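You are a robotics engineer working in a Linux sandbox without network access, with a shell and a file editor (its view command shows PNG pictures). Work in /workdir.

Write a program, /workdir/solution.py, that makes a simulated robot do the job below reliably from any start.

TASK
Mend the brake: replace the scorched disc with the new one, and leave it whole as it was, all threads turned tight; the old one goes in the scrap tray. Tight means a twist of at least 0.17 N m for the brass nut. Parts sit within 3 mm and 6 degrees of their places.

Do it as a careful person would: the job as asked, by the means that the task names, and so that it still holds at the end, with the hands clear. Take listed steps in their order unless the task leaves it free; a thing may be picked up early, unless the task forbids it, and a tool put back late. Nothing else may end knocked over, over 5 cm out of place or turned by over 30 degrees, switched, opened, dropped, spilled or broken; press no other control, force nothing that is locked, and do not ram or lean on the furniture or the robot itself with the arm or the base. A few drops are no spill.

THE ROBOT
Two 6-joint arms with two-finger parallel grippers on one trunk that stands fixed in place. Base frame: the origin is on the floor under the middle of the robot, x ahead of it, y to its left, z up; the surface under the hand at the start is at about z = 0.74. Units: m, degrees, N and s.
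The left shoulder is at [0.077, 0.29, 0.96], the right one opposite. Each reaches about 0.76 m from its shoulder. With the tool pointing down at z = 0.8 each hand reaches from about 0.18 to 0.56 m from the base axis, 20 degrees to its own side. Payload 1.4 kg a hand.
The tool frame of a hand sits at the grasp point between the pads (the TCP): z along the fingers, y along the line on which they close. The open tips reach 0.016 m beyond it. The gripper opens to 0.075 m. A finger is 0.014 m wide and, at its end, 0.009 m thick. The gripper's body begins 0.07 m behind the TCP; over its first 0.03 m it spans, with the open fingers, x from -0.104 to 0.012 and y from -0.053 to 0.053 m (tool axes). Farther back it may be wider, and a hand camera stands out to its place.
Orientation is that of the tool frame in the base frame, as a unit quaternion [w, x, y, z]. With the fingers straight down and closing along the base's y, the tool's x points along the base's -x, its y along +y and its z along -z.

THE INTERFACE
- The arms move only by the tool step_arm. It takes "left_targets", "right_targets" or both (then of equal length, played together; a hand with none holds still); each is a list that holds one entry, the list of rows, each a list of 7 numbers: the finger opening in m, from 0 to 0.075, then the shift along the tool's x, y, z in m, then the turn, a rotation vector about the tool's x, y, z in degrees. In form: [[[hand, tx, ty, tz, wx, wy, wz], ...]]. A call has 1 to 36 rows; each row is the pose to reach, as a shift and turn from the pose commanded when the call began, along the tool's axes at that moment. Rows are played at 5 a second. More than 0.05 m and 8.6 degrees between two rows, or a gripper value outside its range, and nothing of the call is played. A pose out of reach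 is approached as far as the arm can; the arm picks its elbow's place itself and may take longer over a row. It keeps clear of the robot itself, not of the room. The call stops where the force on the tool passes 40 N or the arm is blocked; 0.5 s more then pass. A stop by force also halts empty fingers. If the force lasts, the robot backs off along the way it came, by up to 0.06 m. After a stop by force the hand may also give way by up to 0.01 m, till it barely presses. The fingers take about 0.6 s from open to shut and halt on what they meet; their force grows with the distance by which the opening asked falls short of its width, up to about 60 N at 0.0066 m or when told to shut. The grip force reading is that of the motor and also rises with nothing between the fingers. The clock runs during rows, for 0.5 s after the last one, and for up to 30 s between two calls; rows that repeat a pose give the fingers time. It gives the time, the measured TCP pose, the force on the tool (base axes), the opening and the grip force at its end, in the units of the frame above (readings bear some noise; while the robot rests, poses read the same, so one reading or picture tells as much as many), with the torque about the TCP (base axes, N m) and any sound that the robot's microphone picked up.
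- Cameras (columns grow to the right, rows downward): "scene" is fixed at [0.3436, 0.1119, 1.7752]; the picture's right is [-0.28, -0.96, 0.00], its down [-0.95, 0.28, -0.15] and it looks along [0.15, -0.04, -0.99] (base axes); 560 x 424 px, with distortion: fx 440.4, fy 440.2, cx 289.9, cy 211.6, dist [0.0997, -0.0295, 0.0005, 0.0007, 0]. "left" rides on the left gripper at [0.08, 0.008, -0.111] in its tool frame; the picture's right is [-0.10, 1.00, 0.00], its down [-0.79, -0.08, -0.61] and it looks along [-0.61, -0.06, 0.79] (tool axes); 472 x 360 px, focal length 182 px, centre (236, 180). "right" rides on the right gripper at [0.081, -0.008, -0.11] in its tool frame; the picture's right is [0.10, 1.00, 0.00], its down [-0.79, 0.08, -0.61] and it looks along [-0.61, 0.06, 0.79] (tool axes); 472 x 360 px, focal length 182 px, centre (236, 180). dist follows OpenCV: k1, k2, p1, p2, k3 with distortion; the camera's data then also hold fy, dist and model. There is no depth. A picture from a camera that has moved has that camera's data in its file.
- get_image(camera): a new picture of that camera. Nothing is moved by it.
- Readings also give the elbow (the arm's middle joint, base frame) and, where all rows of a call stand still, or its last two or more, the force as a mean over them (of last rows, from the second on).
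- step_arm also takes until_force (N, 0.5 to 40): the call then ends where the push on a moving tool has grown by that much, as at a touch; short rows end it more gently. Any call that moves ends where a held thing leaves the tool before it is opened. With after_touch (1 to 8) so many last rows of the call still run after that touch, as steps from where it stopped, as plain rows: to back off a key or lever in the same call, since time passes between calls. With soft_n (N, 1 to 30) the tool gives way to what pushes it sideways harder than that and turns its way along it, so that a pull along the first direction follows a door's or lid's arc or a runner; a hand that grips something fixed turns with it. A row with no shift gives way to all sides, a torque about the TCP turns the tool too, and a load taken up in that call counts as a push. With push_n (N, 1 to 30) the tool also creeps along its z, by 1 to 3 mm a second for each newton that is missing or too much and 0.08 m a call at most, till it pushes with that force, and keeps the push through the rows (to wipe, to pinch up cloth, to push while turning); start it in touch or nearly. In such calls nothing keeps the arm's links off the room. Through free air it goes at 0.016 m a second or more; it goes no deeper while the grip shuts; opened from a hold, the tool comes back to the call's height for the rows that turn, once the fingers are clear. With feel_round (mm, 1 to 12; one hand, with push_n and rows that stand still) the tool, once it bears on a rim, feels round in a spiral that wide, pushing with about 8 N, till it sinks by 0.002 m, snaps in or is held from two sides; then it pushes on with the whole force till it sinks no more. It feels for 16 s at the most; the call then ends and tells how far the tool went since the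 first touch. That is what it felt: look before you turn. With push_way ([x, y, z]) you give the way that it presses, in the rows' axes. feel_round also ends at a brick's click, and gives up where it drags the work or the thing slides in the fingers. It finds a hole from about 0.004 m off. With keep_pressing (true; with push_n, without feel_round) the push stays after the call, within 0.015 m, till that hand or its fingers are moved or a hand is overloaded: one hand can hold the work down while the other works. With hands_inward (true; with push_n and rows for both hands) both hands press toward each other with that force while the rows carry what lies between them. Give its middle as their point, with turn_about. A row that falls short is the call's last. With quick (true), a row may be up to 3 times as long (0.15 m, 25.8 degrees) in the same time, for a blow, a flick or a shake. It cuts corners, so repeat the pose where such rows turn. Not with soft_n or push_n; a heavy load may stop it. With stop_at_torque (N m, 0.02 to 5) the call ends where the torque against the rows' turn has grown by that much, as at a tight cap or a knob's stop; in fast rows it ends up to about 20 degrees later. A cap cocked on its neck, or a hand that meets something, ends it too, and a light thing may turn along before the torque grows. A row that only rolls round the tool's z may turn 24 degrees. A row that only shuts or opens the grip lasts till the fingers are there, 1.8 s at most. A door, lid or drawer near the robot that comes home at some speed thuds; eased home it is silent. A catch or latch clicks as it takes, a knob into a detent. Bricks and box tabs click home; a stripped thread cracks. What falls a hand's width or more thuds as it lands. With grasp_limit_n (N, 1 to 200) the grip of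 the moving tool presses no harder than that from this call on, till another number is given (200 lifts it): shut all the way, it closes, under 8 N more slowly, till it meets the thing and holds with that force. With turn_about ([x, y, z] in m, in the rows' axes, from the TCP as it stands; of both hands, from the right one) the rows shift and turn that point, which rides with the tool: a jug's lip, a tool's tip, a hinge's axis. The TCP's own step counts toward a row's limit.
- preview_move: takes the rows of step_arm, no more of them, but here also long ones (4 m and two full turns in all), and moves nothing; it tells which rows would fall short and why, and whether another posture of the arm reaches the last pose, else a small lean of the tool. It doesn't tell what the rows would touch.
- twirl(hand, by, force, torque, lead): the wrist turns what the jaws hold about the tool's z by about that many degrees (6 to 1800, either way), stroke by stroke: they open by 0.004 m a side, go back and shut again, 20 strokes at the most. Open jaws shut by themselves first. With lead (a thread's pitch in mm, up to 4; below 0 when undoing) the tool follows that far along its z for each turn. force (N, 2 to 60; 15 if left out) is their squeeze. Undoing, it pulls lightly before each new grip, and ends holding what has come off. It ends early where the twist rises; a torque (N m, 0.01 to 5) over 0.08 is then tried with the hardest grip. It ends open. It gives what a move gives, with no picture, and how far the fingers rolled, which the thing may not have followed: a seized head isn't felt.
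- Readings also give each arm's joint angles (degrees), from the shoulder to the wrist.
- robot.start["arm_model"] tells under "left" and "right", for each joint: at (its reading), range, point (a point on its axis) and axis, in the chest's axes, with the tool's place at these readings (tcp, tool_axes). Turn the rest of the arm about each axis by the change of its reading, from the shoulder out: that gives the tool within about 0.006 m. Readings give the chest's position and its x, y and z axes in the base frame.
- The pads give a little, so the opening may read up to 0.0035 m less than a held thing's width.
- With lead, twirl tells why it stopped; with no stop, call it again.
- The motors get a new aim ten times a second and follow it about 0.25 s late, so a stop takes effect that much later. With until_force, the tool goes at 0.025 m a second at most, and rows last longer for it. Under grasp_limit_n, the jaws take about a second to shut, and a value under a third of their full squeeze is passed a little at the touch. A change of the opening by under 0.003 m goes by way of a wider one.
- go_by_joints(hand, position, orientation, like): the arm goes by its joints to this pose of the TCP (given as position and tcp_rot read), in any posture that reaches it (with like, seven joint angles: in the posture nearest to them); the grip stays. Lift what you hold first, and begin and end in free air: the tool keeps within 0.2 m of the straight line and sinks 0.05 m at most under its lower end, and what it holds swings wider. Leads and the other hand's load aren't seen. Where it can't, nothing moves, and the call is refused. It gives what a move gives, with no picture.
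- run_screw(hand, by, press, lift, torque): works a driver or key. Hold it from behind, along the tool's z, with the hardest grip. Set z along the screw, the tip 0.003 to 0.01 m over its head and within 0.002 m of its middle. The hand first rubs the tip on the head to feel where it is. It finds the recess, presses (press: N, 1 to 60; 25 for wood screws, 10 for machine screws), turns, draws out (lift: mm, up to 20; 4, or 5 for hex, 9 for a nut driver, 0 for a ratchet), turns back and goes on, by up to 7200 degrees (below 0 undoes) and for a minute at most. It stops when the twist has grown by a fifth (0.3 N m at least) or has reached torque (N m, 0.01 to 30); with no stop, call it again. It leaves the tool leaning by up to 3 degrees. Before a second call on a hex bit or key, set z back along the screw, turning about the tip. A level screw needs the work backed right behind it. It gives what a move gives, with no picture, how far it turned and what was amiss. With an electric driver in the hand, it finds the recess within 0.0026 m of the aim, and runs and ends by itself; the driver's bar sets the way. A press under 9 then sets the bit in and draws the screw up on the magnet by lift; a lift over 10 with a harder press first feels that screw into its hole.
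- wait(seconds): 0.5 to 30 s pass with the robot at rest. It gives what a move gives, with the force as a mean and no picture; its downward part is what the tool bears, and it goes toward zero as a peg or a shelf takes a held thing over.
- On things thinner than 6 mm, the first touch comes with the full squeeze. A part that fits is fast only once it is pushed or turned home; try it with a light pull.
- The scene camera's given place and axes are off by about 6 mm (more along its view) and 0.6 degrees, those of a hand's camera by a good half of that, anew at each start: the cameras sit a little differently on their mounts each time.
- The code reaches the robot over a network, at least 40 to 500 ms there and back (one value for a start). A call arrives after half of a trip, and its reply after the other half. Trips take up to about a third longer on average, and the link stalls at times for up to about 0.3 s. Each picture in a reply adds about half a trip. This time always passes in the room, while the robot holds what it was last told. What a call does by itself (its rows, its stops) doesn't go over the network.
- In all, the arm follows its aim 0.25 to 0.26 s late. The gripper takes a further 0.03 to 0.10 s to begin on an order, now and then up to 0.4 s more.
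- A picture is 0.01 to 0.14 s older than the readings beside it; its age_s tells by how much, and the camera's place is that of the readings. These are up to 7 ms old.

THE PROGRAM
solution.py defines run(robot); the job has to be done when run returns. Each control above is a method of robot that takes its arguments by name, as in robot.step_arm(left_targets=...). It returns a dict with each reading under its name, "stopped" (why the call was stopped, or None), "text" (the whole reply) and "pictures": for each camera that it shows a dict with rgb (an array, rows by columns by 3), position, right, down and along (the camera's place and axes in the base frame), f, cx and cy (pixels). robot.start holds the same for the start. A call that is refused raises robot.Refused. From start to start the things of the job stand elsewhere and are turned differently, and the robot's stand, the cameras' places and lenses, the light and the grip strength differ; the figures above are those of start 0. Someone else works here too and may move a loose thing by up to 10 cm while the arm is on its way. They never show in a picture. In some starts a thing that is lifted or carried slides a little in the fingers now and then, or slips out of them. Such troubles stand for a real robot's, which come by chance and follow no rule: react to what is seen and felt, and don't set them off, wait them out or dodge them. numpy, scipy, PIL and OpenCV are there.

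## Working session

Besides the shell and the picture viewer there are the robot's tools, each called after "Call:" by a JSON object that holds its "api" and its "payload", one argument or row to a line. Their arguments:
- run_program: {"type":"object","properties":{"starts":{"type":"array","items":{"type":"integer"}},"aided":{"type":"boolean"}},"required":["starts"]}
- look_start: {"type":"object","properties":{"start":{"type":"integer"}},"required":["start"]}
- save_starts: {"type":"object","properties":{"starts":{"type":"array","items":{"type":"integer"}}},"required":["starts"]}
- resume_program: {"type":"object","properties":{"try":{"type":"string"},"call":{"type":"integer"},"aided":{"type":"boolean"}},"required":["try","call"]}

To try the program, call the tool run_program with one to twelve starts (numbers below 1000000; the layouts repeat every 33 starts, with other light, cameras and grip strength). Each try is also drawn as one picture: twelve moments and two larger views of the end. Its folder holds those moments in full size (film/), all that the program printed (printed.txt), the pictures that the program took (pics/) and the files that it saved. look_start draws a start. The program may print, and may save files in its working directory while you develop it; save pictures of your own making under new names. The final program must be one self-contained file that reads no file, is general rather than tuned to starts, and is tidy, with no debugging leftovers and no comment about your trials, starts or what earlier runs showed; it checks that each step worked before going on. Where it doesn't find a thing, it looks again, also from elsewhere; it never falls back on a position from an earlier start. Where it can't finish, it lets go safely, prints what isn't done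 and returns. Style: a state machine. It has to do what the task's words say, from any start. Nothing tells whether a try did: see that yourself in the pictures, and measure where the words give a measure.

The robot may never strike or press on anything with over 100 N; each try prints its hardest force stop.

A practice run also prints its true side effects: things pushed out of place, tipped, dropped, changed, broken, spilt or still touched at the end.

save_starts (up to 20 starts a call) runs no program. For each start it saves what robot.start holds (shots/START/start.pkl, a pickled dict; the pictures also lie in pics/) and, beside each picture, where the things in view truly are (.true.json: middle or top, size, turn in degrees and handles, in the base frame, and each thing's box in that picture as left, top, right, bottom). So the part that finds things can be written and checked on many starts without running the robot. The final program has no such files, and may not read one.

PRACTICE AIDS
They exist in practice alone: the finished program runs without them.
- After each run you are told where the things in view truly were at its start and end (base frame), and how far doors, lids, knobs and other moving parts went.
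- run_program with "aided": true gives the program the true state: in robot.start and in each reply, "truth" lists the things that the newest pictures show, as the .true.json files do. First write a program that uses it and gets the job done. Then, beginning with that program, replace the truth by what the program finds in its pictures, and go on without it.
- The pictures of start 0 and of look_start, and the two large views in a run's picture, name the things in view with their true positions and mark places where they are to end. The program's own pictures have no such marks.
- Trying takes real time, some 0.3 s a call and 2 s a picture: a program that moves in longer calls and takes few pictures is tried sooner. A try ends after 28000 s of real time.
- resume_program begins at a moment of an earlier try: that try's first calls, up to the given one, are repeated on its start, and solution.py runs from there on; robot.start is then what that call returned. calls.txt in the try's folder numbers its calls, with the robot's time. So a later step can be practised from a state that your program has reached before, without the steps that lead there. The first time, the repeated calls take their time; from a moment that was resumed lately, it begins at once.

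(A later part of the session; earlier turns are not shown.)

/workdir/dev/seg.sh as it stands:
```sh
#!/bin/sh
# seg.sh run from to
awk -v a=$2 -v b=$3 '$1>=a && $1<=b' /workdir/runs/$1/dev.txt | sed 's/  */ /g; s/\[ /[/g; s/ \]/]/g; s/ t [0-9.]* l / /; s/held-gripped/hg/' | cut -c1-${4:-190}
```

Call:
{"api": "run_program", "payload": {
  "starts": [199,202,204,205,211,214,222,227],
  "aided": true
}}

```text
start 199: the program ran to its end; ended at 2057 s after 764 calls; force stops 0; side effects: none; picture: runs/018_start199/film.png
truly, at the start (base frame, m): new disc middle [0.472, -0.062, 0.744], turned 179.0 degrees; end plate middle [0.505, 0.06, 0.788], turned -90.0 degrees; brass nut middle [0.544, 0.06, 0.798], turned -90.0 degrees; brass nut middle [0.486, 0.094, 0.798], turned -90.0 degrees; brass nut middle [0.486, 0.026, 0.798], turned -90.0 degrees; scrap tray top [0.478, -0.222, 0.744], turned -82.0 degrees; brake body middle [0.505, 0.06, 0.767], turned -90.0 degrees; scrap tray middle [0.478, -0.222, 0.754], turned -82.0 degrees; steel cycloid disc middle [0.434, -0.499, 0.744], turned -55.0 degrees
truly, at the end (base frame, m): end plate middle [0.506, 0.064, 0.788], turned -85.0 degrees; brass nut middle [0.545, 0.068, 0.798], turned -52.0 degrees; brass nut middle [0.484, 0.097, 0.798], turned 30.0 degrees; brass nut middle [0.489, 0.029, 0.798], turned -32.0 degrees; scorched disc middle [0.477, -0.223, 0.748], turned -105.0 degrees; scrap tray top [0.478, -0.222, 0.744], turned -82.0 degrees; door lever middle [0.139, 0.522, 1.021], turned to -0.0 degrees (shut 0.0, open 40.0); steel cycloid disc middle [0.434, -0.499, 0.744], turned -55.0 degrees; bronze cycloid disc middle [0.434, -0.599, 0.744], turned -75.0 degrees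; output flange middle [0.535, -0.48, 0.769], turned -80.0 degrees; scrap tray middle [0.478, -0.222, 0.754], turned -82.0 degrees; eccentric cam middle [0.525, -0.55, 0.744], turned 20.0 degrees; brake body middle [0.506, 0.065, 0.767], turned -86.0 degrees; eccentric cam middle [0.525, -0.61, 0.744], turned -50.0 degrees
truly, parts that move: door lever turns from 0 (shut) to 40 (open) degrees: -0 at the start, -0 to -0 on the way, -0 at the end
The brake is mended.

start 202: the program ran to its end; ended at 1645 s after 686 calls; force stops 1, the hardest at 40 N; side effects: none; picture: runs/018_start202/film.png
truly, at the start (base frame, m): new disc middle [0.475, 0.186, 0.744], turned 154.0 degrees; end plate middle [0.505, 0.06, 0.788], turned -90.0 degrees; brass nut middle [0.544, 0.06, 0.798], turned -90.0 degrees; brass nut middle [0.486, 0.094, 0.798], turned -90.0 degrees; brass nut middle [0.486, 0.026, 0.798], turned -90.0 degrees; scrap tray top [0.516, -0.119, 0.744], turned -113.0 degrees; scrap tray middle [0.516, -0.119, 0.754], turned -113.0 degrees; brake body middle [0.505, 0.06, 0.767], turned -90.0 degrees
truly, at the end (base frame, m): end plate middle [0.505, 0.061, 0.788], turned -91.0 degrees; brass nut middle [0.544, 0.06, 0.798], turned -136.0 degrees; brass nut middle [0.486, 0.095, 0.798], turned -63.0 degrees; brass nut middle [0.485, 0.027, 0.798], turned -8.0 degrees; scorched disc middle [0.514, -0.116, 0.748], turned -75.0 degrees; scrap tray top [0.516, -0.119, 0.744], turned -113.0 degrees; steel cycloid disc middle [0.434, -0.499, 0.744], turned -55.0 degrees; bronze cycloid disc middle [0.434, -0.599, 0.744], turned -75.0 degrees; output flange middle [0.535, -0.48, 0.769], turned -80.0 degrees; brake body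 middle [0.505, 0.061, 0.767], turned -91.0 degrees; eccentric cam middle [0.525, -0.55, 0.744], turned 20.0 degrees; eccentric cam middle [0.525, -0.61, 0.744], turned -50.0 degrees
run_down: the left arm was stopped: stopped in row 4 (left hand): the force on the tool passed its limit at 40 N (the readings are from after the stop); the commanded pose is now the measured one
The brake is mended.

start 204: the program ran to its end; ended at 1691 s after 704 calls; force stops 0; side effects: none; picture: runs/018_start204/film.png
truly, at the start (base frame, m): new disc middle [0.618, -0.083, 0.744], turned 139.0 degrees; end plate middle [0.505, 0.11, 0.788], turned -90.0 degrees; brass nut middle [0.544, 0.11, 0.798], turned -90.0 degrees; brass nut middle [0.486, 0.144, 0.798], turned -90.0 degrees; brass nut middle [0.486, 0.076, 0.798], turned -90.0 degrees; scrap tray top [0.444, -0.05, 0.744], turned 25.0 degrees; brake body middle [0.505, 0.11, 0.767], turned -90.0 degrees; scrap tray middle [0.444, -0.05, 0.754], turned 25.0 degrees
truly, at the end (base frame, m): end plate middle [0.505, 0.111, 0.788], turned -90.0 degrees; brass nut middle [0.544, 0.111, 0.798], turned -46.0 degrees; brass nut middle [0.486, 0.145, 0.798], turned -127.0 degrees; brass nut middle [0.486, 0.077, 0.798], turned 30.0 degrees; scorched disc middle [0.444, -0.047, 0.748], turned -73.0 degrees; scrap tray top [0.444, -0.05, 0.744], turned 25.0 degrees; steel cycloid disc middle [0.434, -0.449, 0.744], turned -55.0 degrees; bronze cycloid disc middle [0.435, -0.549, 0.744], turned -75.0 degrees; output flange middle [0.535, -0.43, 0.769], turned -80.0 degrees; brake body middle [0.505, 0.111, 0.767], turned -90.0 degrees; eccentric cam middle [0.525, -0.5, 0.744], turned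 20.0 degrees; eccentric cam middle [0.525, -0.56, 0.744], turned -50.0 degrees
truly, parts that move: door lever turns from 0 (shut) to 40 (open) degrees: -0 at the start, -0 to -0 on the way, -0 at the end
fit: there is no free place for the new disc
The brake is mended.

start 205: the program ran to its end; ended at 1862 s after 746 calls; force stops 0; side effects: none; picture: runs/018_start205/film.png
truly, at the start (base frame, m): new disc middle [0.431, -0.027, 0.744], turned 50.0 degrees; end plate middle [0.505, 0.11, 0.788], turned -90.0 degrees; brass nut middle [0.544, 0.11, 0.798], turned -90.0 degrees; brass nut middle [0.486, 0.144, 0.798], turned -90.0 degrees; brass nut middle [0.486, 0.076, 0.798], turned -90.0 degrees; scrap tray top [0.528, -0.162, 0.744], turned 162.0 degrees; scrap tray middle [0.528, -0.162, 0.754], turned 162.0 degrees; brake body middle [0.505, 0.11, 0.767], turned -90.0 degrees; steel cycloid disc middle [0.434, -0.449, 0.744], turned -55.0 degrees; output flange middle [0.535, -0.43, 0.769], turned -80.0 degrees
truly, at the end (base frame, m): end plate middle [0.505, 0.112, 0.788], turned -90.0 degrees; brass nut middle [0.544, 0.111, 0.798], turned -55.0 degrees; brass nut middle [0.486, 0.145, 0.798], turned 36.0 degrees; brass nut middle [0.486, 0.078, 0.798], turned 12.0 degrees; scorched disc middle [0.526, -0.162, 0.748], turned -97.0 degrees; scrap tray top [0.528, -0.162, 0.744], turned 162.0 degrees; door lever middle [0.139, 0.572, 1.021], turned to -0.0 degrees (shut 0.0, open 40.0); steel cycloid disc middle [0.434, -0.449, 0.744], turned -55.0 degrees; bronze cycloid disc middle [0.435, -0.549, 0.744], turned -75.0 degrees; output flange middle [0.535, -0.43, 0.769], turned -80.0 degrees; brake body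 middle [0.505, 0.111, 0.767], turned -90.0 degrees; eccentric cam middle [0.525, -0.5, 0.744], turned 20.0 degrees; eccentric cam middle [0.525, -0.56, 0.744], turned -50.0 degrees
truly, parts that move: door lever turns from 0 (shut) to 40 (open) degrees: -0 at the start, -0 to -0 on the way, -0 at the end
fit: the new disc is not where it was
The brake is mended.

start 211: the program ran to its end; ended at 774 s after 256 calls; force stops 0; side effects: none; picture: runs/018_start211/film.png
truly, at the start (base frame, m): new disc middle [0.446, 0.166, 0.744], turned -5.0 degrees; end plate middle [0.555, 0.16, 0.788], turned -90.0 degrees; brass nut middle [0.594, 0.16, 0.798], turned -90.0 degrees; brass nut middle [0.536, 0.194, 0.798], turned -90.0 degrees; brass nut middle [0.536, 0.126, 0.798], turned -90.0 degrees; scrap tray top [0.498, -0.026, 0.744], turned 106.0 degrees; scrap tray middle [0.498, -0.026, 0.754], turned 106.0 degrees; brake body middle [0.555, 0.16, 0.767], turned -90.0 degrees; door lever middle [0.189, 0.622, 1.021], turned to -0.0 degrees (shut 0.0, open 40.0)
truly, at the end (base frame, m): new disc middle [0.446, 0.166, 0.744], turned -5.0 degrees; end plate middle [0.556, 0.159, 0.788], turned -90.0 degrees; brass nut middle [0.622, 0.139, 0.753], turned 150.0 degrees; brass nut middle [0.473, 0.272, 0.753], turned -38.0 degrees; brass nut middle [0.526, 0.289, 0.753], turned -79.0 degrees; scrap tray top [0.498, -0.026, 0.744], turned 106.0 degrees; brake body middle [0.555, 0.16, 0.767], turned -90.0 degrees; brake leaflet middle [0.803, 0.05, 0.873], turned -97.0 degrees; scrap tray middle [0.498, -0.026, 0.754], turned 106.0 degrees; steel cycloid disc middle [0.484, -0.399, 0.744], turned -55.0 degrees; bronze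 cycloid disc middle [0.485, -0.499, 0.744], turned -75.0 degrees; output flange middle [0.585, -0.38, 0.769], turned -80.0 degrees; eccentric cam middle [0.575, -0.45, 0.744], turned 20.0 degrees; eccentric cam middle [0.575, -0.51, 0.744], turned -50.0 degrees
truly, parts that move: door lever turns from 0 (shut) to 40 (open) degrees: -0 at the start, -0 to -0 on the way, -0 at the end
unscrew: the left arm was stopped: stopped in row 6 (left hand): the held thing left the tool; the commanded pose is now the measured one

start 214: the program ran to its end; ended at 2096 s after 821 calls; force stops 0; side effects: none; picture: runs/018_start214/film.png
truly, at the start (base frame, m): new disc middle [0.64, 0.056, 0.744], turned -151.0 degrees; end plate middle [0.555, 0.16, 0.788], turned -90.0 degrees; brass nut middle [0.594, 0.16, 0.798], turned -90.0 degrees; brass nut middle [0.536, 0.194, 0.798], turned -90.0 degrees; brass nut middle [0.536, 0.126, 0.798], turned -90.0 degrees; scrap tray top [0.541, -0.152, 0.744], turned -72.0 degrees; brake body middle [0.555, 0.16, 0.767], turned -90.0 degrees; scrap tray middle [0.541, -0.152, 0.754], turned -72.0 degrees; steel cycloid disc middle [0.484, -0.399, 0.744], turned -55.0 degrees; output flange middle [0.585, -0.38, 0.769], turned -80.0 degrees
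truly, at the end (base frame, m): end plate middle [0.557, 0.161, 0.788], turned -91.0 degrees; brass nut middle [0.596, 0.16, 0.798], turned -72.0 degrees; brass nut middle [0.538, 0.196, 0.798], turned 23.0 degrees; brass nut middle [0.536, 0.128, 0.798], turned -29.0 degrees; scorched disc middle [0.54, -0.154, 0.748], turned -89.0 degrees; scrap tray top [0.541, -0.152, 0.744], turned -72.0 degrees; bronze cycloid disc middle [0.485, -0.499, 0.744], turned -75.0 degrees; brake body middle [0.557, 0.161, 0.767], turned -91.0 degrees; output flange middle [0.585, -0.38, 0.769], turned -80.0 degrees; eccentric cam middle [0.575, -0.45, 0.744], turned 20.0 degrees; eccentric cam middle [0.575, -0.51, 0.744], turned -50.0 degrees
truly, parts that move: door lever turns from 0 (shut) to 40 (open) degrees: -0 at the start, -0 to -0 on the way, -0 at the end
fit: the collar does not click
The brake is mended.

start 222: the program ran to its end; ended at 209 s after 87 calls; force stops 0; side effects: none; picture: runs/018_start222/film.png
truly, at the start (base frame, m): new disc middle [0.693, 0.056, 0.744], turned -101.0 degrees; end plate middle [0.505, 0.11, 0.788], turned -90.0 degrees; brass nut middle [0.544, 0.11, 0.798], turned -90.0 degrees; brass nut middle [0.486, 0.144, 0.798], turned -90.0 degrees; brass nut middle [0.486, 0.076, 0.798], turned -90.0 degrees; scrap tray top [0.62, -0.067, 0.744], turned -103.0 degrees; brake body middle [0.505, 0.11, 0.767], turned -90.0 degrees; scrap tray middle [0.62, -0.067, 0.754], turned -103.0 degrees; steel cycloid disc middle [0.434, -0.449, 0.744], turned -55.0 degrees; output flange middle [0.535, -0.43, 0.769], turned -80.0 degrees
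truly, at the end (base frame, m): new disc middle [0.693, 0.056, 0.744], turned -101.0 degrees; end plate middle [0.505, 0.11, 0.788], turned -90.0 degrees; brass nut middle [0.544, 0.11, 0.798], turned -90.0 degrees; brass nut middle [0.486, 0.144, 0.798], turned -90.0 degrees; brass nut middle [0.412, 0.051, 0.752], turned -102.0 degrees; scrap tray top [0.62, -0.067, 0.744], turned -103.0 degrees; brake body middle [0.505, 0.11, 0.767], turned -90.0 degrees; scrap tray middle [0.62, -0.067, 0.754], turned -103.0 degrees; steel cycloid disc middle [0.434, -0.449, 0.744], turned -55.0 degrees; bronze cycloid disc middle [0.435, -0.549, 0.744], turned -75.0 degrees; output flange middle [0.535, -0.43, 0.769], turned -80.0 degrees; eccentric cam middle [0.525, -0.5, 0.744], turned 20.0 degrees; eccentric cam middle [0.525, -0.56, 0.744], turned -50.0 degrees; brake leaflet middle [0.904, 0.032, 0.873], turned -89.0 degrees
unscrew: the left arm was stopped: stopped in row 11 (left hand): the held thing left the tool; the commanded pose is now the measured one

start 227: the program ran to its end; ended at 445 s after 190 calls; force stops 0; side effects: brake body is still touched; picture: runs/018_start227/film.png
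truly, at the start (base frame, m): new disc middle [0.561, 0.056, 0.744], turned 152.0 degrees; end plate middle [0.555, 0.21, 0.788], turned -90.0 degrees; brass nut middle [0.594, 0.21, 0.798], turned -90.0 degrees; brass nut middle [0.536, 0.244, 0.798], turned -90.0 degrees; brass nut middle [0.536, 0.176, 0.798], turned -90.0 degrees; scrap tray top [0.601, -0.064, 0.744], turned -101.0 degrees; brake body middle [0.555, 0.21, 0.767], turned -90.0 degrees; scrap tray middle [0.601, -0.064, 0.754], turned -101.0 degrees; steel cycloid disc middle [0.484, -0.349, 0.744], turned -55.0 degrees
truly, at the end (base frame, m): new disc middle [0.561, 0.056, 0.744], turned 152.0 degrees; end plate middle [0.555, 0.21, 0.788], turned -90.0 degrees; brass nut middle [0.594, 0.21, 0.798], turned -90.0 degrees; brass nut middle [0.558, 0.375, 0.752], turned 91.0 degrees; brass nut middle [0.528, 0.344, 0.753], turned -23.0 degrees; scrap tray top [0.601, -0.064, 0.744], turned -101.0 degrees; brake body middle [0.555, 0.21, 0.767], turned -90.0 degrees; brake leaflet middle [0.806, 0.298, 0.873], turned -97.0 degrees; scrap tray middle [0.601, -0.064, 0.754], turned -101.0 degrees; bronze cycloid disc middle [0.485, -0.449, 0.744], turned -75.0 degrees; steel cycloid disc middle [0.484, -0.349, 0.744], turned -55.0 degrees; output flange middle [0.585, -0.33, 0.769], turned -80.0 degrees; reducer base middle [0.545, -0.6, 0.761], turned -90.0 degrees
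unscrew: the fingers do not hold the nut
unscrew: the fingers do not hold the nut
unscrew: the fingers do not hold the nut
unscrew: the fingers do not hold the nut
unscrew: the fingers do not hold the nut
unscrew: the fingers do not hold the nut
```

```bash
cd /workdir; dev/seg.sh 018_start222 68 90 170; echo; dev/seg.sh 018_start211 240 256 170
```

```text
68 truth D 693 56 744 y-101 | N 486 76 803 y-98
68 see brake ok q [0.6] 500.7 118.7 740.7 y0.5 t0.3
68 sits nut q 0.73 rise 4.8 tilt 0.0 count 5.0
69 seize<stroke [484.6 87.4 820.3] y-127 [0.7 0.1 -0.5 0.2 0.1 -0.2] F [-0.3, 1.2, 6.0] Mz -0.03 op 0.0228 24.2 
70 stroke<undo [481. 80.5 821.1] y72 [0.2 -1. -0.3 0.1 -0. -0.7] F [-5.7, 2.4, 0.2] Mz -0.02 op 0.0228 23.5 
71 stand_round<undo [483.8 88.8 821.3] y-127 [-0.1 1.5 -0.1 0.3 -0. 0.2] F [-6.9, 4.1, 0.4] Mz 0.07 op 0.0439 0.1 
72 truth P 505 110 788 y-90 | N 544 110 798 y-90 | N 486 76 804 y101
72 see brake ok q [0.6] 500.9 118.7 740.8 y0.5 t0.2
72 sits nut q 0.77 rise 5.3 tilt 0.0 count 5.5
73 seize<stroke [484.1 87.6 820.3] y-127 [0.1 0.2 -1.2 0.3 0.2 -0.3] F [-5.6, 4.6, 5.4] Mz -0.05 op 0.023 21.8 
74 stroke<undo [479.2 85.5 821.2] y-14 [0.5 0. -0.6 0.3 0.1 -0.5] F [-3.4, 2.0, 0.5] Mz -0.07 op 0.023 21.2 
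75 stand_round<undo [484.5 87.8 822.] y-127 [0.6 0.5 0.3 0.2 -0.2 -0.3] F [-6.4, 2.5, 0.3] Mz 0.03 op 0.0438 0.1 
76 truth N 486 144 798 y-90 | N 486 76 804 y-146 | B 505 110 767 y-90
76 see brake ok q [0.63] 501.0 118.7 740.8 y0.4 t0.2
76 sits nut q 0.78 rise 5.8 tilt 0.0 count 5.8
77 seize<stroke [484.3 87.6 820.4] y-128 [0.2 0.2 -1.4 0.2 0.1 -0.3] F [-5.0, 3.7, 4.6] Mz 0.05 op 0.0227 24.5 
78 stroke<undo [481.2 81. 821.4] y73 [0.1 -0.5 -0.9 0.1 0.1 -0.5] F [-4.2, 3.1, 0.5] Mz -0.05 op 0.0227 24.4 
79 grip<undo<unscrew [481.2 80.8 821.5] y73 F [-5.1, 2.5, 0.3] Mz -0.04 op 0.0226 29.6 
80 comes_off<undo [483.2 80.1 829.1] y73 [2. -0.7 3.6 -0.1 -0.3 0.] F [-0.7, 0.3, -3.9] Mz 0.02 op 0.0226 29.6 
81 truth N 487 75 811 y54 t1 | T 620 -67 754 y-103
81 lift 0.5 q 0.57
82 withdraw<undo [482. 80.5 853.3] y73 [-1.2 0.5 -1.4 -0.1 0.3 0.1] F [-1.0, 0.7, -2.1] Mz -0.04 op 0.0226 29.4 rise 37.8
83 truth N 486 75 835 y54
83 load nut q [0.77 0.8] 483.1 84.1 823.6 y0.1 t0.3 hg [-0. -0.1 -0. 0.4 -0.2 0.]
83 see brake ok q [0.61] 502.2 120.0 741.2 y0.6 t0.3
84 >> step_arm stopped in row 11 (left hand): the held thing left the tool; the commanded pose is now the measured one
84 !!!!! unscrew: the left arm was stopped: stopped in row 11 (left hand): the held thing left the tool; the commanded pose is now the measured one
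84 LOST nut 474.7 185.8 857.4 y18.5 t168.1
86 truth N 412 51 752 y-102 t90
87 truth D 693 56 744 y-101 | P 505 110 788 y-90 | N 544 110 798 y-90 | N 486 144 798 y-90 | N 412 51 752 y-102 t90 | B 505 110 767 y-90 | T 620 -67 754 y-103

240 stand_round<undo [590.6 170.3 821.3] y-74 [0.3 -0.6 0.4 0.1 0.1 0.1] F [-8.8, 0.3, -0.5] Mz 0.05 op 0.0441 0.0 
241 truth N 594 159 804 y143
241 see brake ok q [0.6] 553.1 163.2 740.0 y0.5 t0.2
241 sits nut q 0.80 rise 5.6 tilt 0.0 count 5.7
242 seize<stroke [590.7 169.9 821.7] y-75 [0.5 -0.8 1.1 -0. -0.2 -0.3] F [8.5, -1.0, 4.4] Mz 0.04 op 0.0229 25.2 
243 stroke<undo [586.2 164.6 822.1] y-9 [1.6 0. 1.3 -0.5 -0. 0.] F [-2.1, 1.8, 0.6] Mz -0.05 op 0.0229 25.6 
244 stand_round<undo [590.5 170.2 822.] y-74 [0.3 -0.5 1.2 -0.1 0. 0.1] F [-7.3, -0.5, -0.5] Mz 0.09 op 0.0439 0.0 
245 truth N 594 159 804 y-152 | B 555 160 767 y-90
245 see brake ok q [0.6] 553.3 163.3 740.1 y0.6 t0.2
245 sits nut q 0.80 rise 5.8 tilt 0.0 count 5.8
246 seize<stroke [590.6 170.8 820.] y-74 [0.3 -0.2 -1. -0.8 0.1 -0.3] F [4.0, 0.6, 9.4] Mz -0.01 op 0.0228 26.0 
247 stroke<undo [587.8 158.3 822.6] y46 [0.8 0.3 1.2 -0.4 -0.3 0.2] F [-7.8, 4.8, -0.3] Mz -0.04 op 0.0228 25.9 
248 grip<undo<unscrew [587.7 158.3 822.7] y46 F [-8.1, 4.7, -0.3] Mz -0.03 op 0.0227 31.7 
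249 comes_off<undo [589.2 158.1 828.6] y46 [1.5 -0.2 2. -0.2 -0.6 0.] F [1.4, 1.2, -2.6] Mz -0.06 op 0.0227 31.4 
250 truth N 595 159 809 y-32 | T 498 -26 754 y106
250 lift 2.0 q 0.51
251 comes_off<undo [591.8 157.3 832.1] y46 [4. -1. 5.4 -0.3 -1.1 0.] F [-7.1, 3.1, -0.7] Mz -0.08 op 0.0227 30.9 
252 truth N 598 157 814 y-32 t1
252 lift 0.6 q 0.52
253 >> step_arm stopped in row 6 (left hand): the held thing left the tool; the commanded pose is now the measured one
253 !!!!! unscrew: the left arm was stopped: stopped in row 6 (left hand): the held thing left the tool; the commanded pose is now the measured one
253 LOST nut 592.7 157.8 858.4 y46.0 t143.4
255 truth N 622 139 753 y150 t180 | N 473 272 753 y-38
256 truth D 446 166 744 y-5 | P 556 159 788 y-90 | N 622 139 753 y150 t180 | N 473 272 753 y-38 | N 526 289 753 y-79 | B 555 160 767 y-90 | T 498 -26 754 y106
```

```bash
cd /workdir; dev/seg.sh 018_start227 150 172 170
```

```text
150 truth N 594 210 798 y-90 | N 558 375 752 y91 t90
150 see brake ok q [0.52] 538.9 216.0 740.1 y0.6 t0.5
150 sits nut q 0.12 rise 6.4 tilt 0.0 count 5.9
151 seize<stroke [515.1 253.4 817.1] y-106 [-5.4 0.5 -4.1 -0. 1.3 -0.] F [3.4, 0.4, -0.3] Mz -0.07 op 0.0001 0.0 
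151 !!!!! unscrew: the fingers do not hold the nut
152 grip<recover<recover [512.7 253.2 815.1] y-106 F [4.6, -0.7, 0.3] Mz -0.02 op 0.0119 0.1 
153 withdraw<recover [512.8 252.9 847.5] y-106 [0.1 -0.3 1.9 -0. -0.2 0.1] F [-0.8, 0.5, -1.9] Mz -0.07 op 0.0119 0.0 
153 ===== unscrew nut real 517
154 stand_round<undo [522.9 253. 846.9] y-106 [2.4 0.1 0.7 0.1 -0.5 0.1] F [-5.0, 0.6, 0.4] Mz -0.01 op 0.0442 0.1 
155 see brake ok q [0.5 0.5 0.5 0.2 0.21 0.5 0.5] 539.5 215.9 740.2 y1.2 t0.3
156 stand_round<undo [521.5 252.4 820.5] y-107 [1.2 -0.3 -0.6 -0.1 -0.3 -0.3] F [-2.7, 0.5, 0.5] Mz 0.01 op 0.0442 0.0 
157 see brake ok q [0.51] 539.4 215.8 739.9 y0.5 t0.6
157 sits nut q 0.13 rise 5.4 tilt 0.0 count 5.9
158 seize<stroke [515.3 252.9 808.6] y-107 [-5.8 -0. -12.3 0.3 1.8 -0.] F [-4.6, 0.9, 2.7] Mz -0.02 op 0.0001 23.6 
158 !!!!! unscrew: the fingers do not hold the nut
159 grip<recover<recover [509.6 254.5 809.1] y-106 F [-6.2, 1.8, 2.1] Mz -0.01 op 0.0117 0.0 
160 withdraw<recover [512.1 254.4 848.1] y-107 [2.5 -0.1 2.5 -0. -0.4 -0.1] F [2.4, 0.0, -1.5] Mz 0.0 op 0.0118 0.1 
160 ===== unscrew nut real 529
161 stand_round<undo [522.9 252.3 847.7] y-106 [1.7 -0.6 1.8 -0.1 -0.4 -0.1] F [7.9, -0.5, 0.7] Mz -0.03 op 0.0441 0.0 
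162 see brake ok q [0.49 0.49 0.49 0.29 0.37 0.49 0.49] 540.0 216.0 742.0 y1.3 t0.3
163 stand_round<undo [523.7 253. 824.3] y-106 [2.8 0.1 1.5 0.1 -0.4 0.1] F [1.1, -0.3, 1.6] Mz -0.04 op 0.0441 0.1 
164 see brake ok q [0.51] 539.7 216.6 739.8 y0.6 t0.5
164 sits nut q 0.14 rise 5.4 tilt 0.0 count 5.9
165 trim<stand_round [523. 252.7 820.7] y-107 [1.7 -0.9 -0. -0.1 -0.4 -0.3] F [0.4, -0.8, 1.2] Mz 0.05 op 0.0441 0.1 
166 seize<stroke [514.5 253.7 808.4] y-107 [-6.8 0.1 -12.4 0.1 1.9 -0.3] F [0.4, -1.2, 6.3] Mz 0.04 op 0.0 23.6 
166 !!!!! unscrew: the fingers do not hold the nut
167 grip<recover<recover [508.6 255.4 808.7] y-107 F [-0.5, -0.3, 5.5] Mz 0.0 op 0.0116 0.0 
168 withdraw<recover [508.9 255.4 845.9] y-107 [0.3 -0. 0.3 0. -0. 0.] F [-0.4, -0.7, -1.5] Mz 0.02 op 0.0117 0.1 
168 ===== unscrew nut real 541
169 stand_round<undo [523.1 253.8 847.1] y-106 [1.8 0.2 1.4 -0.2 -0.4 -0.1] F [6.5, -0.5, 0.4] Mz -0.04 op 0.0439 0.0 
170 see brake ok q [0.51] 540.2 215.5 741.7 y1.0 t0.4
171 stand_round<undo [522.7 253.2 822.8] y-106 [1.5 0.7 0.3 0.1 -0.5 -0.1] F [1.1, 0.7, 2.7] Mz -0.07 op 0.0439 0.0 
172 see brake ok q [0.5 0.49 0.49 0.19 0.2 0.49 0.49] 539.3 216.0 739.9 y1.0 t0.6
172 sits nut q 0.12 rise 6.2 tilt 0.0 count 5.9
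```

```bash
cd /workdir; dev/seg.sh 018_start227 136 150 170; for s in 199 202 204 205 214; do echo == $s; grep -B1 -A1 ' lift' runs/018_start$s/dev.txt | grep -E 'lift|truth' | sed 's/  */ /g' | awk '{printf "%s | ", substr($0,1,60)} /lift/ {print ""}'; done | cut -c1-150
```

```text
136 stroke<undo [520.2 245.9 820.8] y94 [-0.1 -0.5 0.1 0.4 0.2 -0.2] F [-7.9, 0.6, 0.1] Mz -0.08 op 0.0229 24.6 
137 stand_round<undo [520.7 253.7 821.] y-106 [-0.2 0.8 0.4 0.3 0.2 0.] F [-7.3, 0.8, 0.8] Mz 0.05 op 0.044 0.0 
138 truth N 535 244 804 y105 | N 528 344 753 y-23
138 see brake ok q [0.62] 538.6 215.6 739.9 y0.1 t0.7
138 sits nut q 0.65 rise 5.6 tilt 0.0 count 5.5
139 seize<stroke [522.3 253.1 821.4] y-106 [1.6 0.3 0.7 0.1 -0.1 -0.2] F [6.6, 0.9, 5.4] Mz 0.05 op 0.0229 25.0 
140 stroke<undo [517.5 250.2 823.] y3 [1. 0.9 2. 0.6 -0.1 -0.4] F [-0.4, -0.8, -3.7] Mz -0.04 op 0.0229 25.2 
141 stand_round<undo [521.3 253.6 821.2] y-106 [0.6 0.8 0.2 0.4 -0.1 -0.] F [-7.3, 0.2, 0.2] Mz 0.04 op 0.0436 0.1 
142 truth D 561 56 744 y152 | N 535 244 804 y-145
142 see brake ok q [0.65] 538.8 215.6 739.7 y0.1 t0.7
142 sits nut q 0.68 rise 5.9 tilt 0.0 count 5.8
143 seize<stroke [521.6 253.8 820.1] y-106 [0.7 1.1 -0.6 0.3 -0.1 -0.2] F [-4.3, -0.4, 5.4] Mz 0.05 op 0.023 24.8 
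144 stroke<undo [520.3 246.6 821.4] y94 [0.1 0.4 0.1 0.1 0.3 -0.4] F [-5.4, 0.0, 1.2] Mz -0.01 op 0.023 25.5 
145 grip<undo<unscrew [520.5 246.7 821.5] y94 F [-4.5, 1.3, -0.1] Mz -0.07 op 0.0229 31.5 
146 comes_off<undo [521.1 246.5 826.6] y94 [0.6 -0.2 1. -0.1 -0.1 0.] F [-0.3, 0.0, -3.4] Mz -0.01 op 0.0229 31.3 
147 truth P 555 210 788 y-90 | N 536 244 808 y55 t1
147 lift 2.8 q 0.59
148 comes_off<undo [522.8 246.9 823.1] y94 [2.3 0.2 1.6 0.1 -0.4 0.] F [0.7, -0.5, 3.5] Mz -0.04 op 0.0229 31.8 
149 stand_round<undo [522.7 253.9 822.] y-106 [1.7 1.2 1.3 0.2 -0.4 0.1] F [-5.3, 1.4, 0.0] Mz 0.03 op 0.044 0.0 
150 truth N 594 210 798 y-90 | N 558 375 752 y91 t90
150 see brake ok q [0.52] 538.9 216.0 740.1 y0.6 t0.5
150 sits nut q 0.12 rise 6.4 tilt 0.0 count 5.9
== 199
95 truth N 486 93 798 y-90 | N 487 25 810 y-5 | 95 lift 0.9 q 0.61 | 
160 truth N 486 93 811 y55 t1 | T 478 -222 754 y-82 | 160 lift -0.1 q 0.65 | 
256 truth D 472 -62 744 y179 | N 546 58 809 y-41 | 256 lift 1.7 q 0.40 | 
258 truth P 506 59 788 y-90 | N 546 58 810 y-41 | 258 lift 2.1 q 0.40 | 
266 truth N 546 59 810 y-37 | N 477 191 753 y-62 | 266 lift 2.4 q 0.39 | 
274 truth N 545 59 808 y-35 | T 478 -222 754 y-82 | 274 lift -0.1 q 0.54 | 
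276 truth N 548 57 815 y-35 t1 | N 436 152 753 y-41 | 276 lift 0.7 q 0.53 | 
== 202
82 truth N 485 26 805 y52 t2 | 82 lift 2.0 q 0.57 | 
85 truth N 488 24 810 y52 t2 | 85 lift 0.8 q 0.58 | 
150 truth P 505 60 788 y-90 | N 488 92 810 y56 t2 | 150 lift 1.7 q 0.60 | 
234 truth D 475 186 744 y154 | N 544 60 806 y-22 | 234 lift 4.8 q 0.36 | 
242 truth N 544 60 805 y113 t1 | 242 lift 4.4 q 0.38 | 
250 truth N 548 57 815 y-109 t2 | N 529 239 753 y-25 | 250 lift 3.7 q 0.44 | 
418 truth D 505 60 775 y88 | P 505 60 788 y-91 | N 544 59 80 | 418 lift 1.0 q 0.56 | 
421 truth D 504 61 775 y90 | P 504 61 789 y-89 | N 543 61 80 | 421 lift 1.9 q 0.57 | 
423 truth P 504 61 788 y-90 | N 544 61 804 y113 | 423 lift 2.0 q 0.55 | 
519 truth N 486 95 804 y-142 | 519 lift 2.8 q 0.64 | 
593 truth N 544 61 798 y-123 | N 485 27 804 y-146 | 593 lift 3.5 q 0.53 | 
== 204
80 truth N 485 143 798 y-90 | N 488 75 811 y55 t1 | 80 lift -0.1 q 0.59 | 
145 truth N 485 144 809 y59 t1 | 145 lift 1.1 q 0.55 | 
147 truth P 505 110 788 y-90 | N 488 143 809 y59 t2 | 147 lift 0.6 q 0.56 | 
149 truth N 544 110 798 y-90 | N 486 143 809 y59 t1 | 149 lift 0.5 q 0.59 | 
151 truth N 486 143 809 y60 t1 | 151 lift 0.4 q 0.56 | 
159 truth N 484 144 809 y-100 t1 | T 444 -50 754 y25 | 159 lift 0.8 q 0.57 | 
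161 truth N 484 144 810 y-100 t1 | 161 lift 0.4 q 0.57 | 
163 truth N 486 143 810 y-100 t1 | 163 lift 0.4 q 0.56 | 
246 truth N 546 109 815 y-15 t1 | 246 lift 1.8 q 0.44 | 
457 truth D 505 111 775 y150 | P 505 111 789 y-90 | N 544 11 | 457 lift 1.8 q 0.56 | 
== 205
90 truth N 486 143 798 y-90 | N 487 76 812 y25 t1 | 90 lift -0.2 q 0.60 | 
156 truth N 544 110 798 y-90 | N 486 143 813 y57 t1 | 156 lift 0.8 q 0.60 | 
258 truth N 548 107 816 y-35 t1 | B 505 110 767 y-90 | 258 lift 0.8 q 0.43 | 
== 214
94 truth D 640 56 744 y-151 | N 535 126 813 y-5 | 94 lift -1.0 q 0.60 | 
160 truth N 535 194 808 y53 | 160 lift 1.5 q 0.58 | 
162 truth N 536 193 810 y53 | T 541 -152 754 y-72 | 162 lift 1.5 q 0.59 | 
257 truth N 597 157 812 y-46 t1 | 257 lift 1.7 q 0.35 | 
```

```bash
cd /workdir; dev/seg.sh 018_start204 141 167 150; dev/seg.sh 018_start202 230 252 150
```

```text
141 seize<stroke [487.2 142. 820.5] y-121 [0.5 0.3 -0.7 0.3 -0.1 -0.1] F [-1.2, 2.7, 5.1] Mz 0.03 op 0.023 21.5 
142 stroke<undo [485.2 136.3 821.1] y80 [0.9 0.7 -0.6 0.1 -0. 0.1] F [-4.0, 1.5, 1.0] Mz -0.04 op 0.023 21.6 
143 grip<undo<unscrew [485.3 136.2 821.2] y80 F [-3.5, 0.9, 1.6] Mz 0.01 op 0.0229 33.5 
144 comes_off<undo [484.9 136.3 826.4] y80 [-0.5 0.1 1.2 -0.1 0.1 0.] F [-0.7, 0.4, -3.2] Mz -0.07 op 0.0229 33.6 
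145 truth N 485 144 809 y59 t1
145 lift 1.1 q 0.55
146 comes_off<undo [488.2 135.5 825.8] y80 [2.8 -0.7 0.7 -0.1 -0.7 -0.] F [-2.2, 0.8, -0.4] Mz -0.04 op 0.0229 33.8 
147 truth P 505 110 788 y-90 | N 488 143 809 y59 t2
147 lift 0.6 q 0.56
148 comes_off<undo [486.2 135.9 826.] y80 [0.8 -0.3 0.9 -0.1 -0.2 -0.] F [-3.8, 1.7, -1.7] Mz -0.06 op 0.0229 33.3 
149 truth N 544 110 798 y-90 | N 486 143 809 y59 t1
149 lift 0.5 q 0.59
150 comes_off<undo [485.7 135.9 825.9] y80 [0.3 -0.3 0.7 -0.2 -0. 0.1] F [0.1, -1.2, 0.4] Mz 0.0 op 0.0229 33.1 
151 truth N 486 143 809 y60 t1
151 lift 0.4 q 0.56
152 comes_off<undo [485.4 136.2 820.7] y80 [0.1 -0. -0.5 -0. -0. 0.] F [-2.1, 1.2, 3.8] Mz 0.02 op 0.0229 33.0 
153 stand_round<undo [486.7 143.7 820.8] y-121 [0.1 2. -0.3 0.3 -0. -0.2] F [-6.0, 2.0, 0.5] Mz 0.01 op 0.0438 0.0 
154 truth N 485 144 804 y60 | B 505 110 767 y-90
154 see brake ok q [0.68] 504.0 105.1 740.3 y0.4 t0.6
154 sits nut q 0.72 rise 5.8 tilt 0.0 count 5.9
155 seize<stroke [487.3 142.6 821.] y-121 [0.7 0.8 -0.3 0.2 0.2 0.1] F [-3.6, 2.0, 4.0] Mz -0.06 op 0.0233 21.7 
156 stroke<undo [484.9 135.8 821.8] y80 [0.6 0.1 -0.1 0. -0. 0.1] F [-4.4, 2.0, 0.3] Mz -0.04 op 0.0233 21.7 
157 grip<undo<unscrew [485.2 135.7 821.8] y80 F [-3.4, 1.4, 0.8] Mz -0.06 op 0.023 33.6 
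158 comes_off<undo [483.9 136.1 827.2] y80 [-1.3 0.5 1.4 -0.1 0. 0.] F [-1.0, 0.8, -2.7] Mz -0.03 op 0.023 34.5 
159 truth N 484 144 809 y-100 t1 | T 444 -50 754 y25
159 lift 0.8 q 0.57
160 comes_off<undo [484.2 136.6 826.9] y80 [-0.9 0.9 1.1 0.1 0. 0.1] F [-5.3, 1.4, -1.3] Mz 0.0 op 0.023 34.0 
161 truth N 484 144 810 y-100 t1
161 lift 0.4 q 0.57
162 comes_off<undo [486.4 134.9 827.5] y79 [1.2 -0.8 1.7 -0.4 -0.4 -0.3] F [-4.5, 1.8, 0.2] Mz 0.03 op 0.023 34.1 
163 truth N 486 143 810 y-100 t1
163 lift 0.4 q 0.56
164 withdraw<undo [484.4 135.3 856.2] y79 [-2. 0.4 0.8 0.2 0.2 -0.1] F [-0.1, 0.0, -1.9] Mz -0.02 op 0.023 33.4 rise 40.4
165 truth N 485 144 838 y-100 t1 | N 476 242 753 y-26
165 load nut q [0.82 0.85] 485.4 139.6 826.0 y-0.3 t0.5 hg [0.3 1.4 0.2 0.4 -0.3 -0.]
165 see brake ok q [0.62] 505.3 106.9 740.4 y-0.7 t0.7
166 carry_over<park [430.3 199.7 805.4] y-15 [-5.5 2.6 -4.8 0.1 1.1 -0.2] F [-2.1, 0.6, 1.2] Mz 0.03 op 0.023 33.6 
167 truth D 618 -83 744 y139 | N 434 203 789 y165 t1
167 load nut q [0.81 0.84] 433.9 198.6 775.1 y-95.1 t1.2 hg [1.4 -0.5 0.2 0.1 -0.5 -0.]
230 seize<stroke [530.1 73.9 820.3] y-97 [0.8 0.3 -0.4 0. 0.2 -0.3] F [2.6, -1.6, 7.2] Mz 0.07 op 0.0228 25.0 
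231 stroke<undo [525.2 62.8 823.5] y43 [1.6 0.7 2.3 0.1 -0.1 -0.1] F [-3.4, 2.3, 0.6] Mz -0.03 op 0.0228 24.7 
232 grip<undo<unscrew [525.1 63.1 823.3] y43 F [-5.9, 5.5, 0.6] Mz -0.06 op 0.0227 31.1 
233 comes_off<undo [525.8 63.5 827.8] y44 [0.7 0.4 0.4 -0.1 -0.2 0.2] F [-1.0, 0.0, -4.1] Mz -0.05 op 0.0227 31.1 
234 truth D 475 186 744 y154 | N 544 60 806 y-22
234 lift 4.8 q 0.36
235 comes_off<undo [525.4 63.2 822.9] y43 [0.3 0.1 -0.4 0.3 0. -0.4] F [5.2, -3.5, 5.5] Mz 0.0 op 0.0227 31.3 
236 stand_round<undo [529.7 73.6 822.1] y-96 [0.4 0. 1.3 -0.1 -0.1 -0.] F [-9.0, 1.6, -0.8] Mz 0.06 op 0.0437 0.1 
237 truth P 505 60 788 y-90 | N 544 60 804 y-27
237 see brake ok q [0.63] 489.0 66.6 740.4 y0.2 t0.8
237 sits nut q 0.87 rise 5.8 tilt 0.0 count 5.9
238 seize<stroke [530.1 73.6 820.4] y-97 [0.4 -0.1 -0.7 0.1 -0.1 -0.2] F [-4.7, 1.3, 4.2] Mz 0.04 op 0.023 25.5 
239 stroke<undo [525.2 63.8 823.2] y43 [1.2 1.5 1.7 0. -0.3 -0.2] F [-8.0, 5.9, -0.5] Mz -0.06 op 0.023 25.8 
240 grip<undo<unscrew [525.2 63.5 823.5] y44 F [-7.5, 5.0, -0.2] Mz -0.04 op 0.0229 30.2 
241 comes_off<undo [526.2 63.9 827.1] y44 [1. 0.4 -0.5 -0.1 -0.2 0.1] F [2.8, -1.6, -2.8] Mz -0.06 op 0.0229 30.9 
242 truth N 544 60 805 y113 t1
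242 lift 4.4 q 0.38
243 comes_off<undo [525.8 63.3 823.2] y44 [0.6 -0.3 -0.3 -0. -0.1 0.] F [3.0, -2.3, 4.5] Mz -0.02 op 0.0229 31.0 
244 stand_round<undo [530.4 75.1 821.9] y-97 [0.8 1.4 0.8 0. -0.1 -0.1] F [-9.6, 1.4, -0.2] Mz 0.06 op 0.0433 0.1 
245 truth P 505 59 788 y-90 | N 544 60 804 y110
245 see brake ok q [0.64] 489.2 66.5 740.3 y0.2 t0.7
245 sits nut q 0.86 rise 5.8 tilt 0.0 count 5.9
246 seize<stroke [529.8 74.7 820.] y-96 [0.1 1. -1.1 -0.2 -0.1 0.1] F [-1.1, 0.7, 9.5] Mz -0.04 op 0.0228 24.5 
247 stroke<undo [524.2 62.4 823.4] y43 [0.1 0.2 2. 0.1 -0.1 -0.2] F [-7.2, 5.4, -0.8] Mz -0.05 op 0.0228 24.4 
248 grip<undo<unscrew [524.4 62.7 823.5] y44 F [-6.6, 4.4, 0.5] Mz -0.02 op 0.0227 30.9 
249 comes_off<undo [529.2 60.1 836.3] y44 [4.8 -2.6 8.8 -0.7 -1.1 0.1] F [6.0, -4.2, -1.2] Mz -0.05 op 0.0227 30.7 
250 truth N 548 57 815 y-109 t2 | N 529 239 753 y-25
250 lift 3.7 q 0.44
251 withdraw<undo [530.4 59.4 856.] y44 [1.2 -0.8 -1.7 -0.1 -0.2 -0.] F [-6.2, 4.5, -1.4] Mz -0.05 op 0.0227 30.5 rise 38.5
252 truth N 550 56 837 y-109 t2 | B 505 60 767 y-90 | T 516 -119 754 y-113
252 load nut q [0.8 0.85] 537.5 64.9 824.5 y0.1 t1.7 hg [2. 1.8 1.1 0.3 -0.2 -0.]
252 see brake ok q [0.5] 491.1 68.5 741.9 y0.2 t0.7
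```

```bash
cd /workdir; for s in 199 202 204 205 214; do echo == $s; grep -E 'comes_off<start' runs/018_start$s/dev.txt | sed 's/  */ /g; s/\[ /[/g' | awk '{print $1, $10,$11,$12, $18}' | tr '\n' '|'; echo; done; grep -n '!!!!!' runs/018_start{202,204,205,214}/dev.txt | cut -c1-150
```

```text
== 199
480 y-91 [0.5 -0.5 [-2.2,|481 [0.7 -0.4 -1.7 -0.3,|482 [0.7 -0.4 -1.4 -0.1,|483 [0.8 -0.2 -1.3 1.0,|484 [-0.3 0.7 1.6 -2.1,|585 [-0. 0.1 -2.2 1.2,|586 [0.3 -0. -2.1 -0.2,|587 [-0. -0.1 -1.8 2.0,|588 [0.1 -0.1 -1.6 [-3.7,|589 [0.1 -0.5 0.1 1.5,|662 [0.5 -0.4 -2. -1.9,|663 [0.4 -0.3 -1.8 -0.8,|664 [0.6 -0.5 -1.6 -2.2,|665 y-106 [0.5 -0.3 [4.9,|666 [-0.3 0.4 0.5 -2.2,|
== 202
417 [0.9 0.2 -0.3 -1.1,|419 [0.6 -0.3 -2.2 2.1,|420 [0.9 1.3 0.8 0.4,|422 y-96 [1.4 0.7 [10.6,|424 [0.5 0.7 0.8 0.7,|518 [0.7 0.5 -0.8 -0.2,|520 [0.7 -0.7 0.5 -1.4,|592 [1.6 -0.4 -0.2 -4.7,|594 [0.7 -0.8 0.6 -3.7,|
== 204
453 [0.9 -0.3 -1.8 -0.1,|454 [0.9 0.1 -1.7 -1.1,|455 [0.8 0.1 -1.4 [-3.3,|456 y-92 [0.5 0.6 [-6.3,|458 [0. 0.9 0.8 1.4,|544 y-120 [0.1 0.2 [0.2,|545 [0. 0.2 -2.3 0.7,|546 [-0.2 -0.4 -2. [2.5,|547 [-0.2 -0.1 -2. [1.2,|548 y-120 [0.2 -0.4 F|612 [-0.1 0.1 -2.2 1.5,|613 [0.1 0.1 -1.8 [-3.0,|614 [-0.3 -0.3 -1.7 [-1.6,|615 [-0. 0.4 -1.6 [-6.4,|616 [-0.2 -0.5 0.3 [-1.5,|
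== 205
470 [0.9 1.7 -2.5 0.6,|471 [0.3 2. -2.5 -0.6,|472 y-87 [-0.4 2.4 F|473 [0.9 1.7 -2.7 2.6,|474 [-0.6 2.2 1. 0.2,|572 [-0.1 -0.3 -2.8 2.5,|573 [-0.2 -0.6 -2.9 0.2,|574 [0. -0.2 -2.6 [-3.8,|575 [-0.8 -0.4 -2.6 -1.0,|576 [0. -0.1 0.5 [0.0,|649 [0.3 0.1 -3. 1.0,|650 [0.2 0.1 -2.9 [0.9,|651 [0.2 0.2 -2.8 1.2,|652 [0.2 0.4 -2.9 [2.5,|653 [0. -0.3 0.2 [-7.5,|
== 214
543 y-75 [0.8 0.4 [-1.5,|544 [0.8 0.3 -1.3 -0.8,|545 [0.8 0.5 -1.2 [-1.9,|546 [1. 0.4 -1.1 [-0.4,|547 y-74 [-0.1 0.8 [-0.2,|640 [0.3 0. -2.1 -0.1,|641 [0.2 0. -1.9 [-1.8,|642 [0.2 -0.2 -1.9 -0.5,|643 [0.1 -0.2 -1.7 [1.0,|644 [0.1 -0.9 0.3 -1.5,|717 [0.4 -0.1 -2.3 0.6,|718 [0.3 0. -2. -0.5,|719 [0.3 0. -1.8 -1.4,|720 [0.3 0.3 -1.5 -1.0,|721 [-0.7 0.5 0.5 0.6,|
runs/018_start202/dev.txt:590:426 !!!!! run_down: the left arm was stopped: stopped in row 4 (left hand): the force on the tool passed its limit at 40
runs/018_start202/dev.txt:1154:686 !!!!! The brake is mended.
runs/018_start204/dev.txt:476:347 !!!!! fit: there is no free place for the new disc
runs/018_start204/dev.txt:976:704 !!!!! The brake is mended.
runs/018_start205/dev.txt:505:370 !!!!! fit: the new disc is not where it was
runs/018_start205/dev.txt:1027:746 !!!!! The brake is mended.
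runs/018_start214/dev.txt:605:445 !!!!! fit: the collar does not click
runs/018_start214/dev.txt:1139:821 !!!!! The brake is mended.
```

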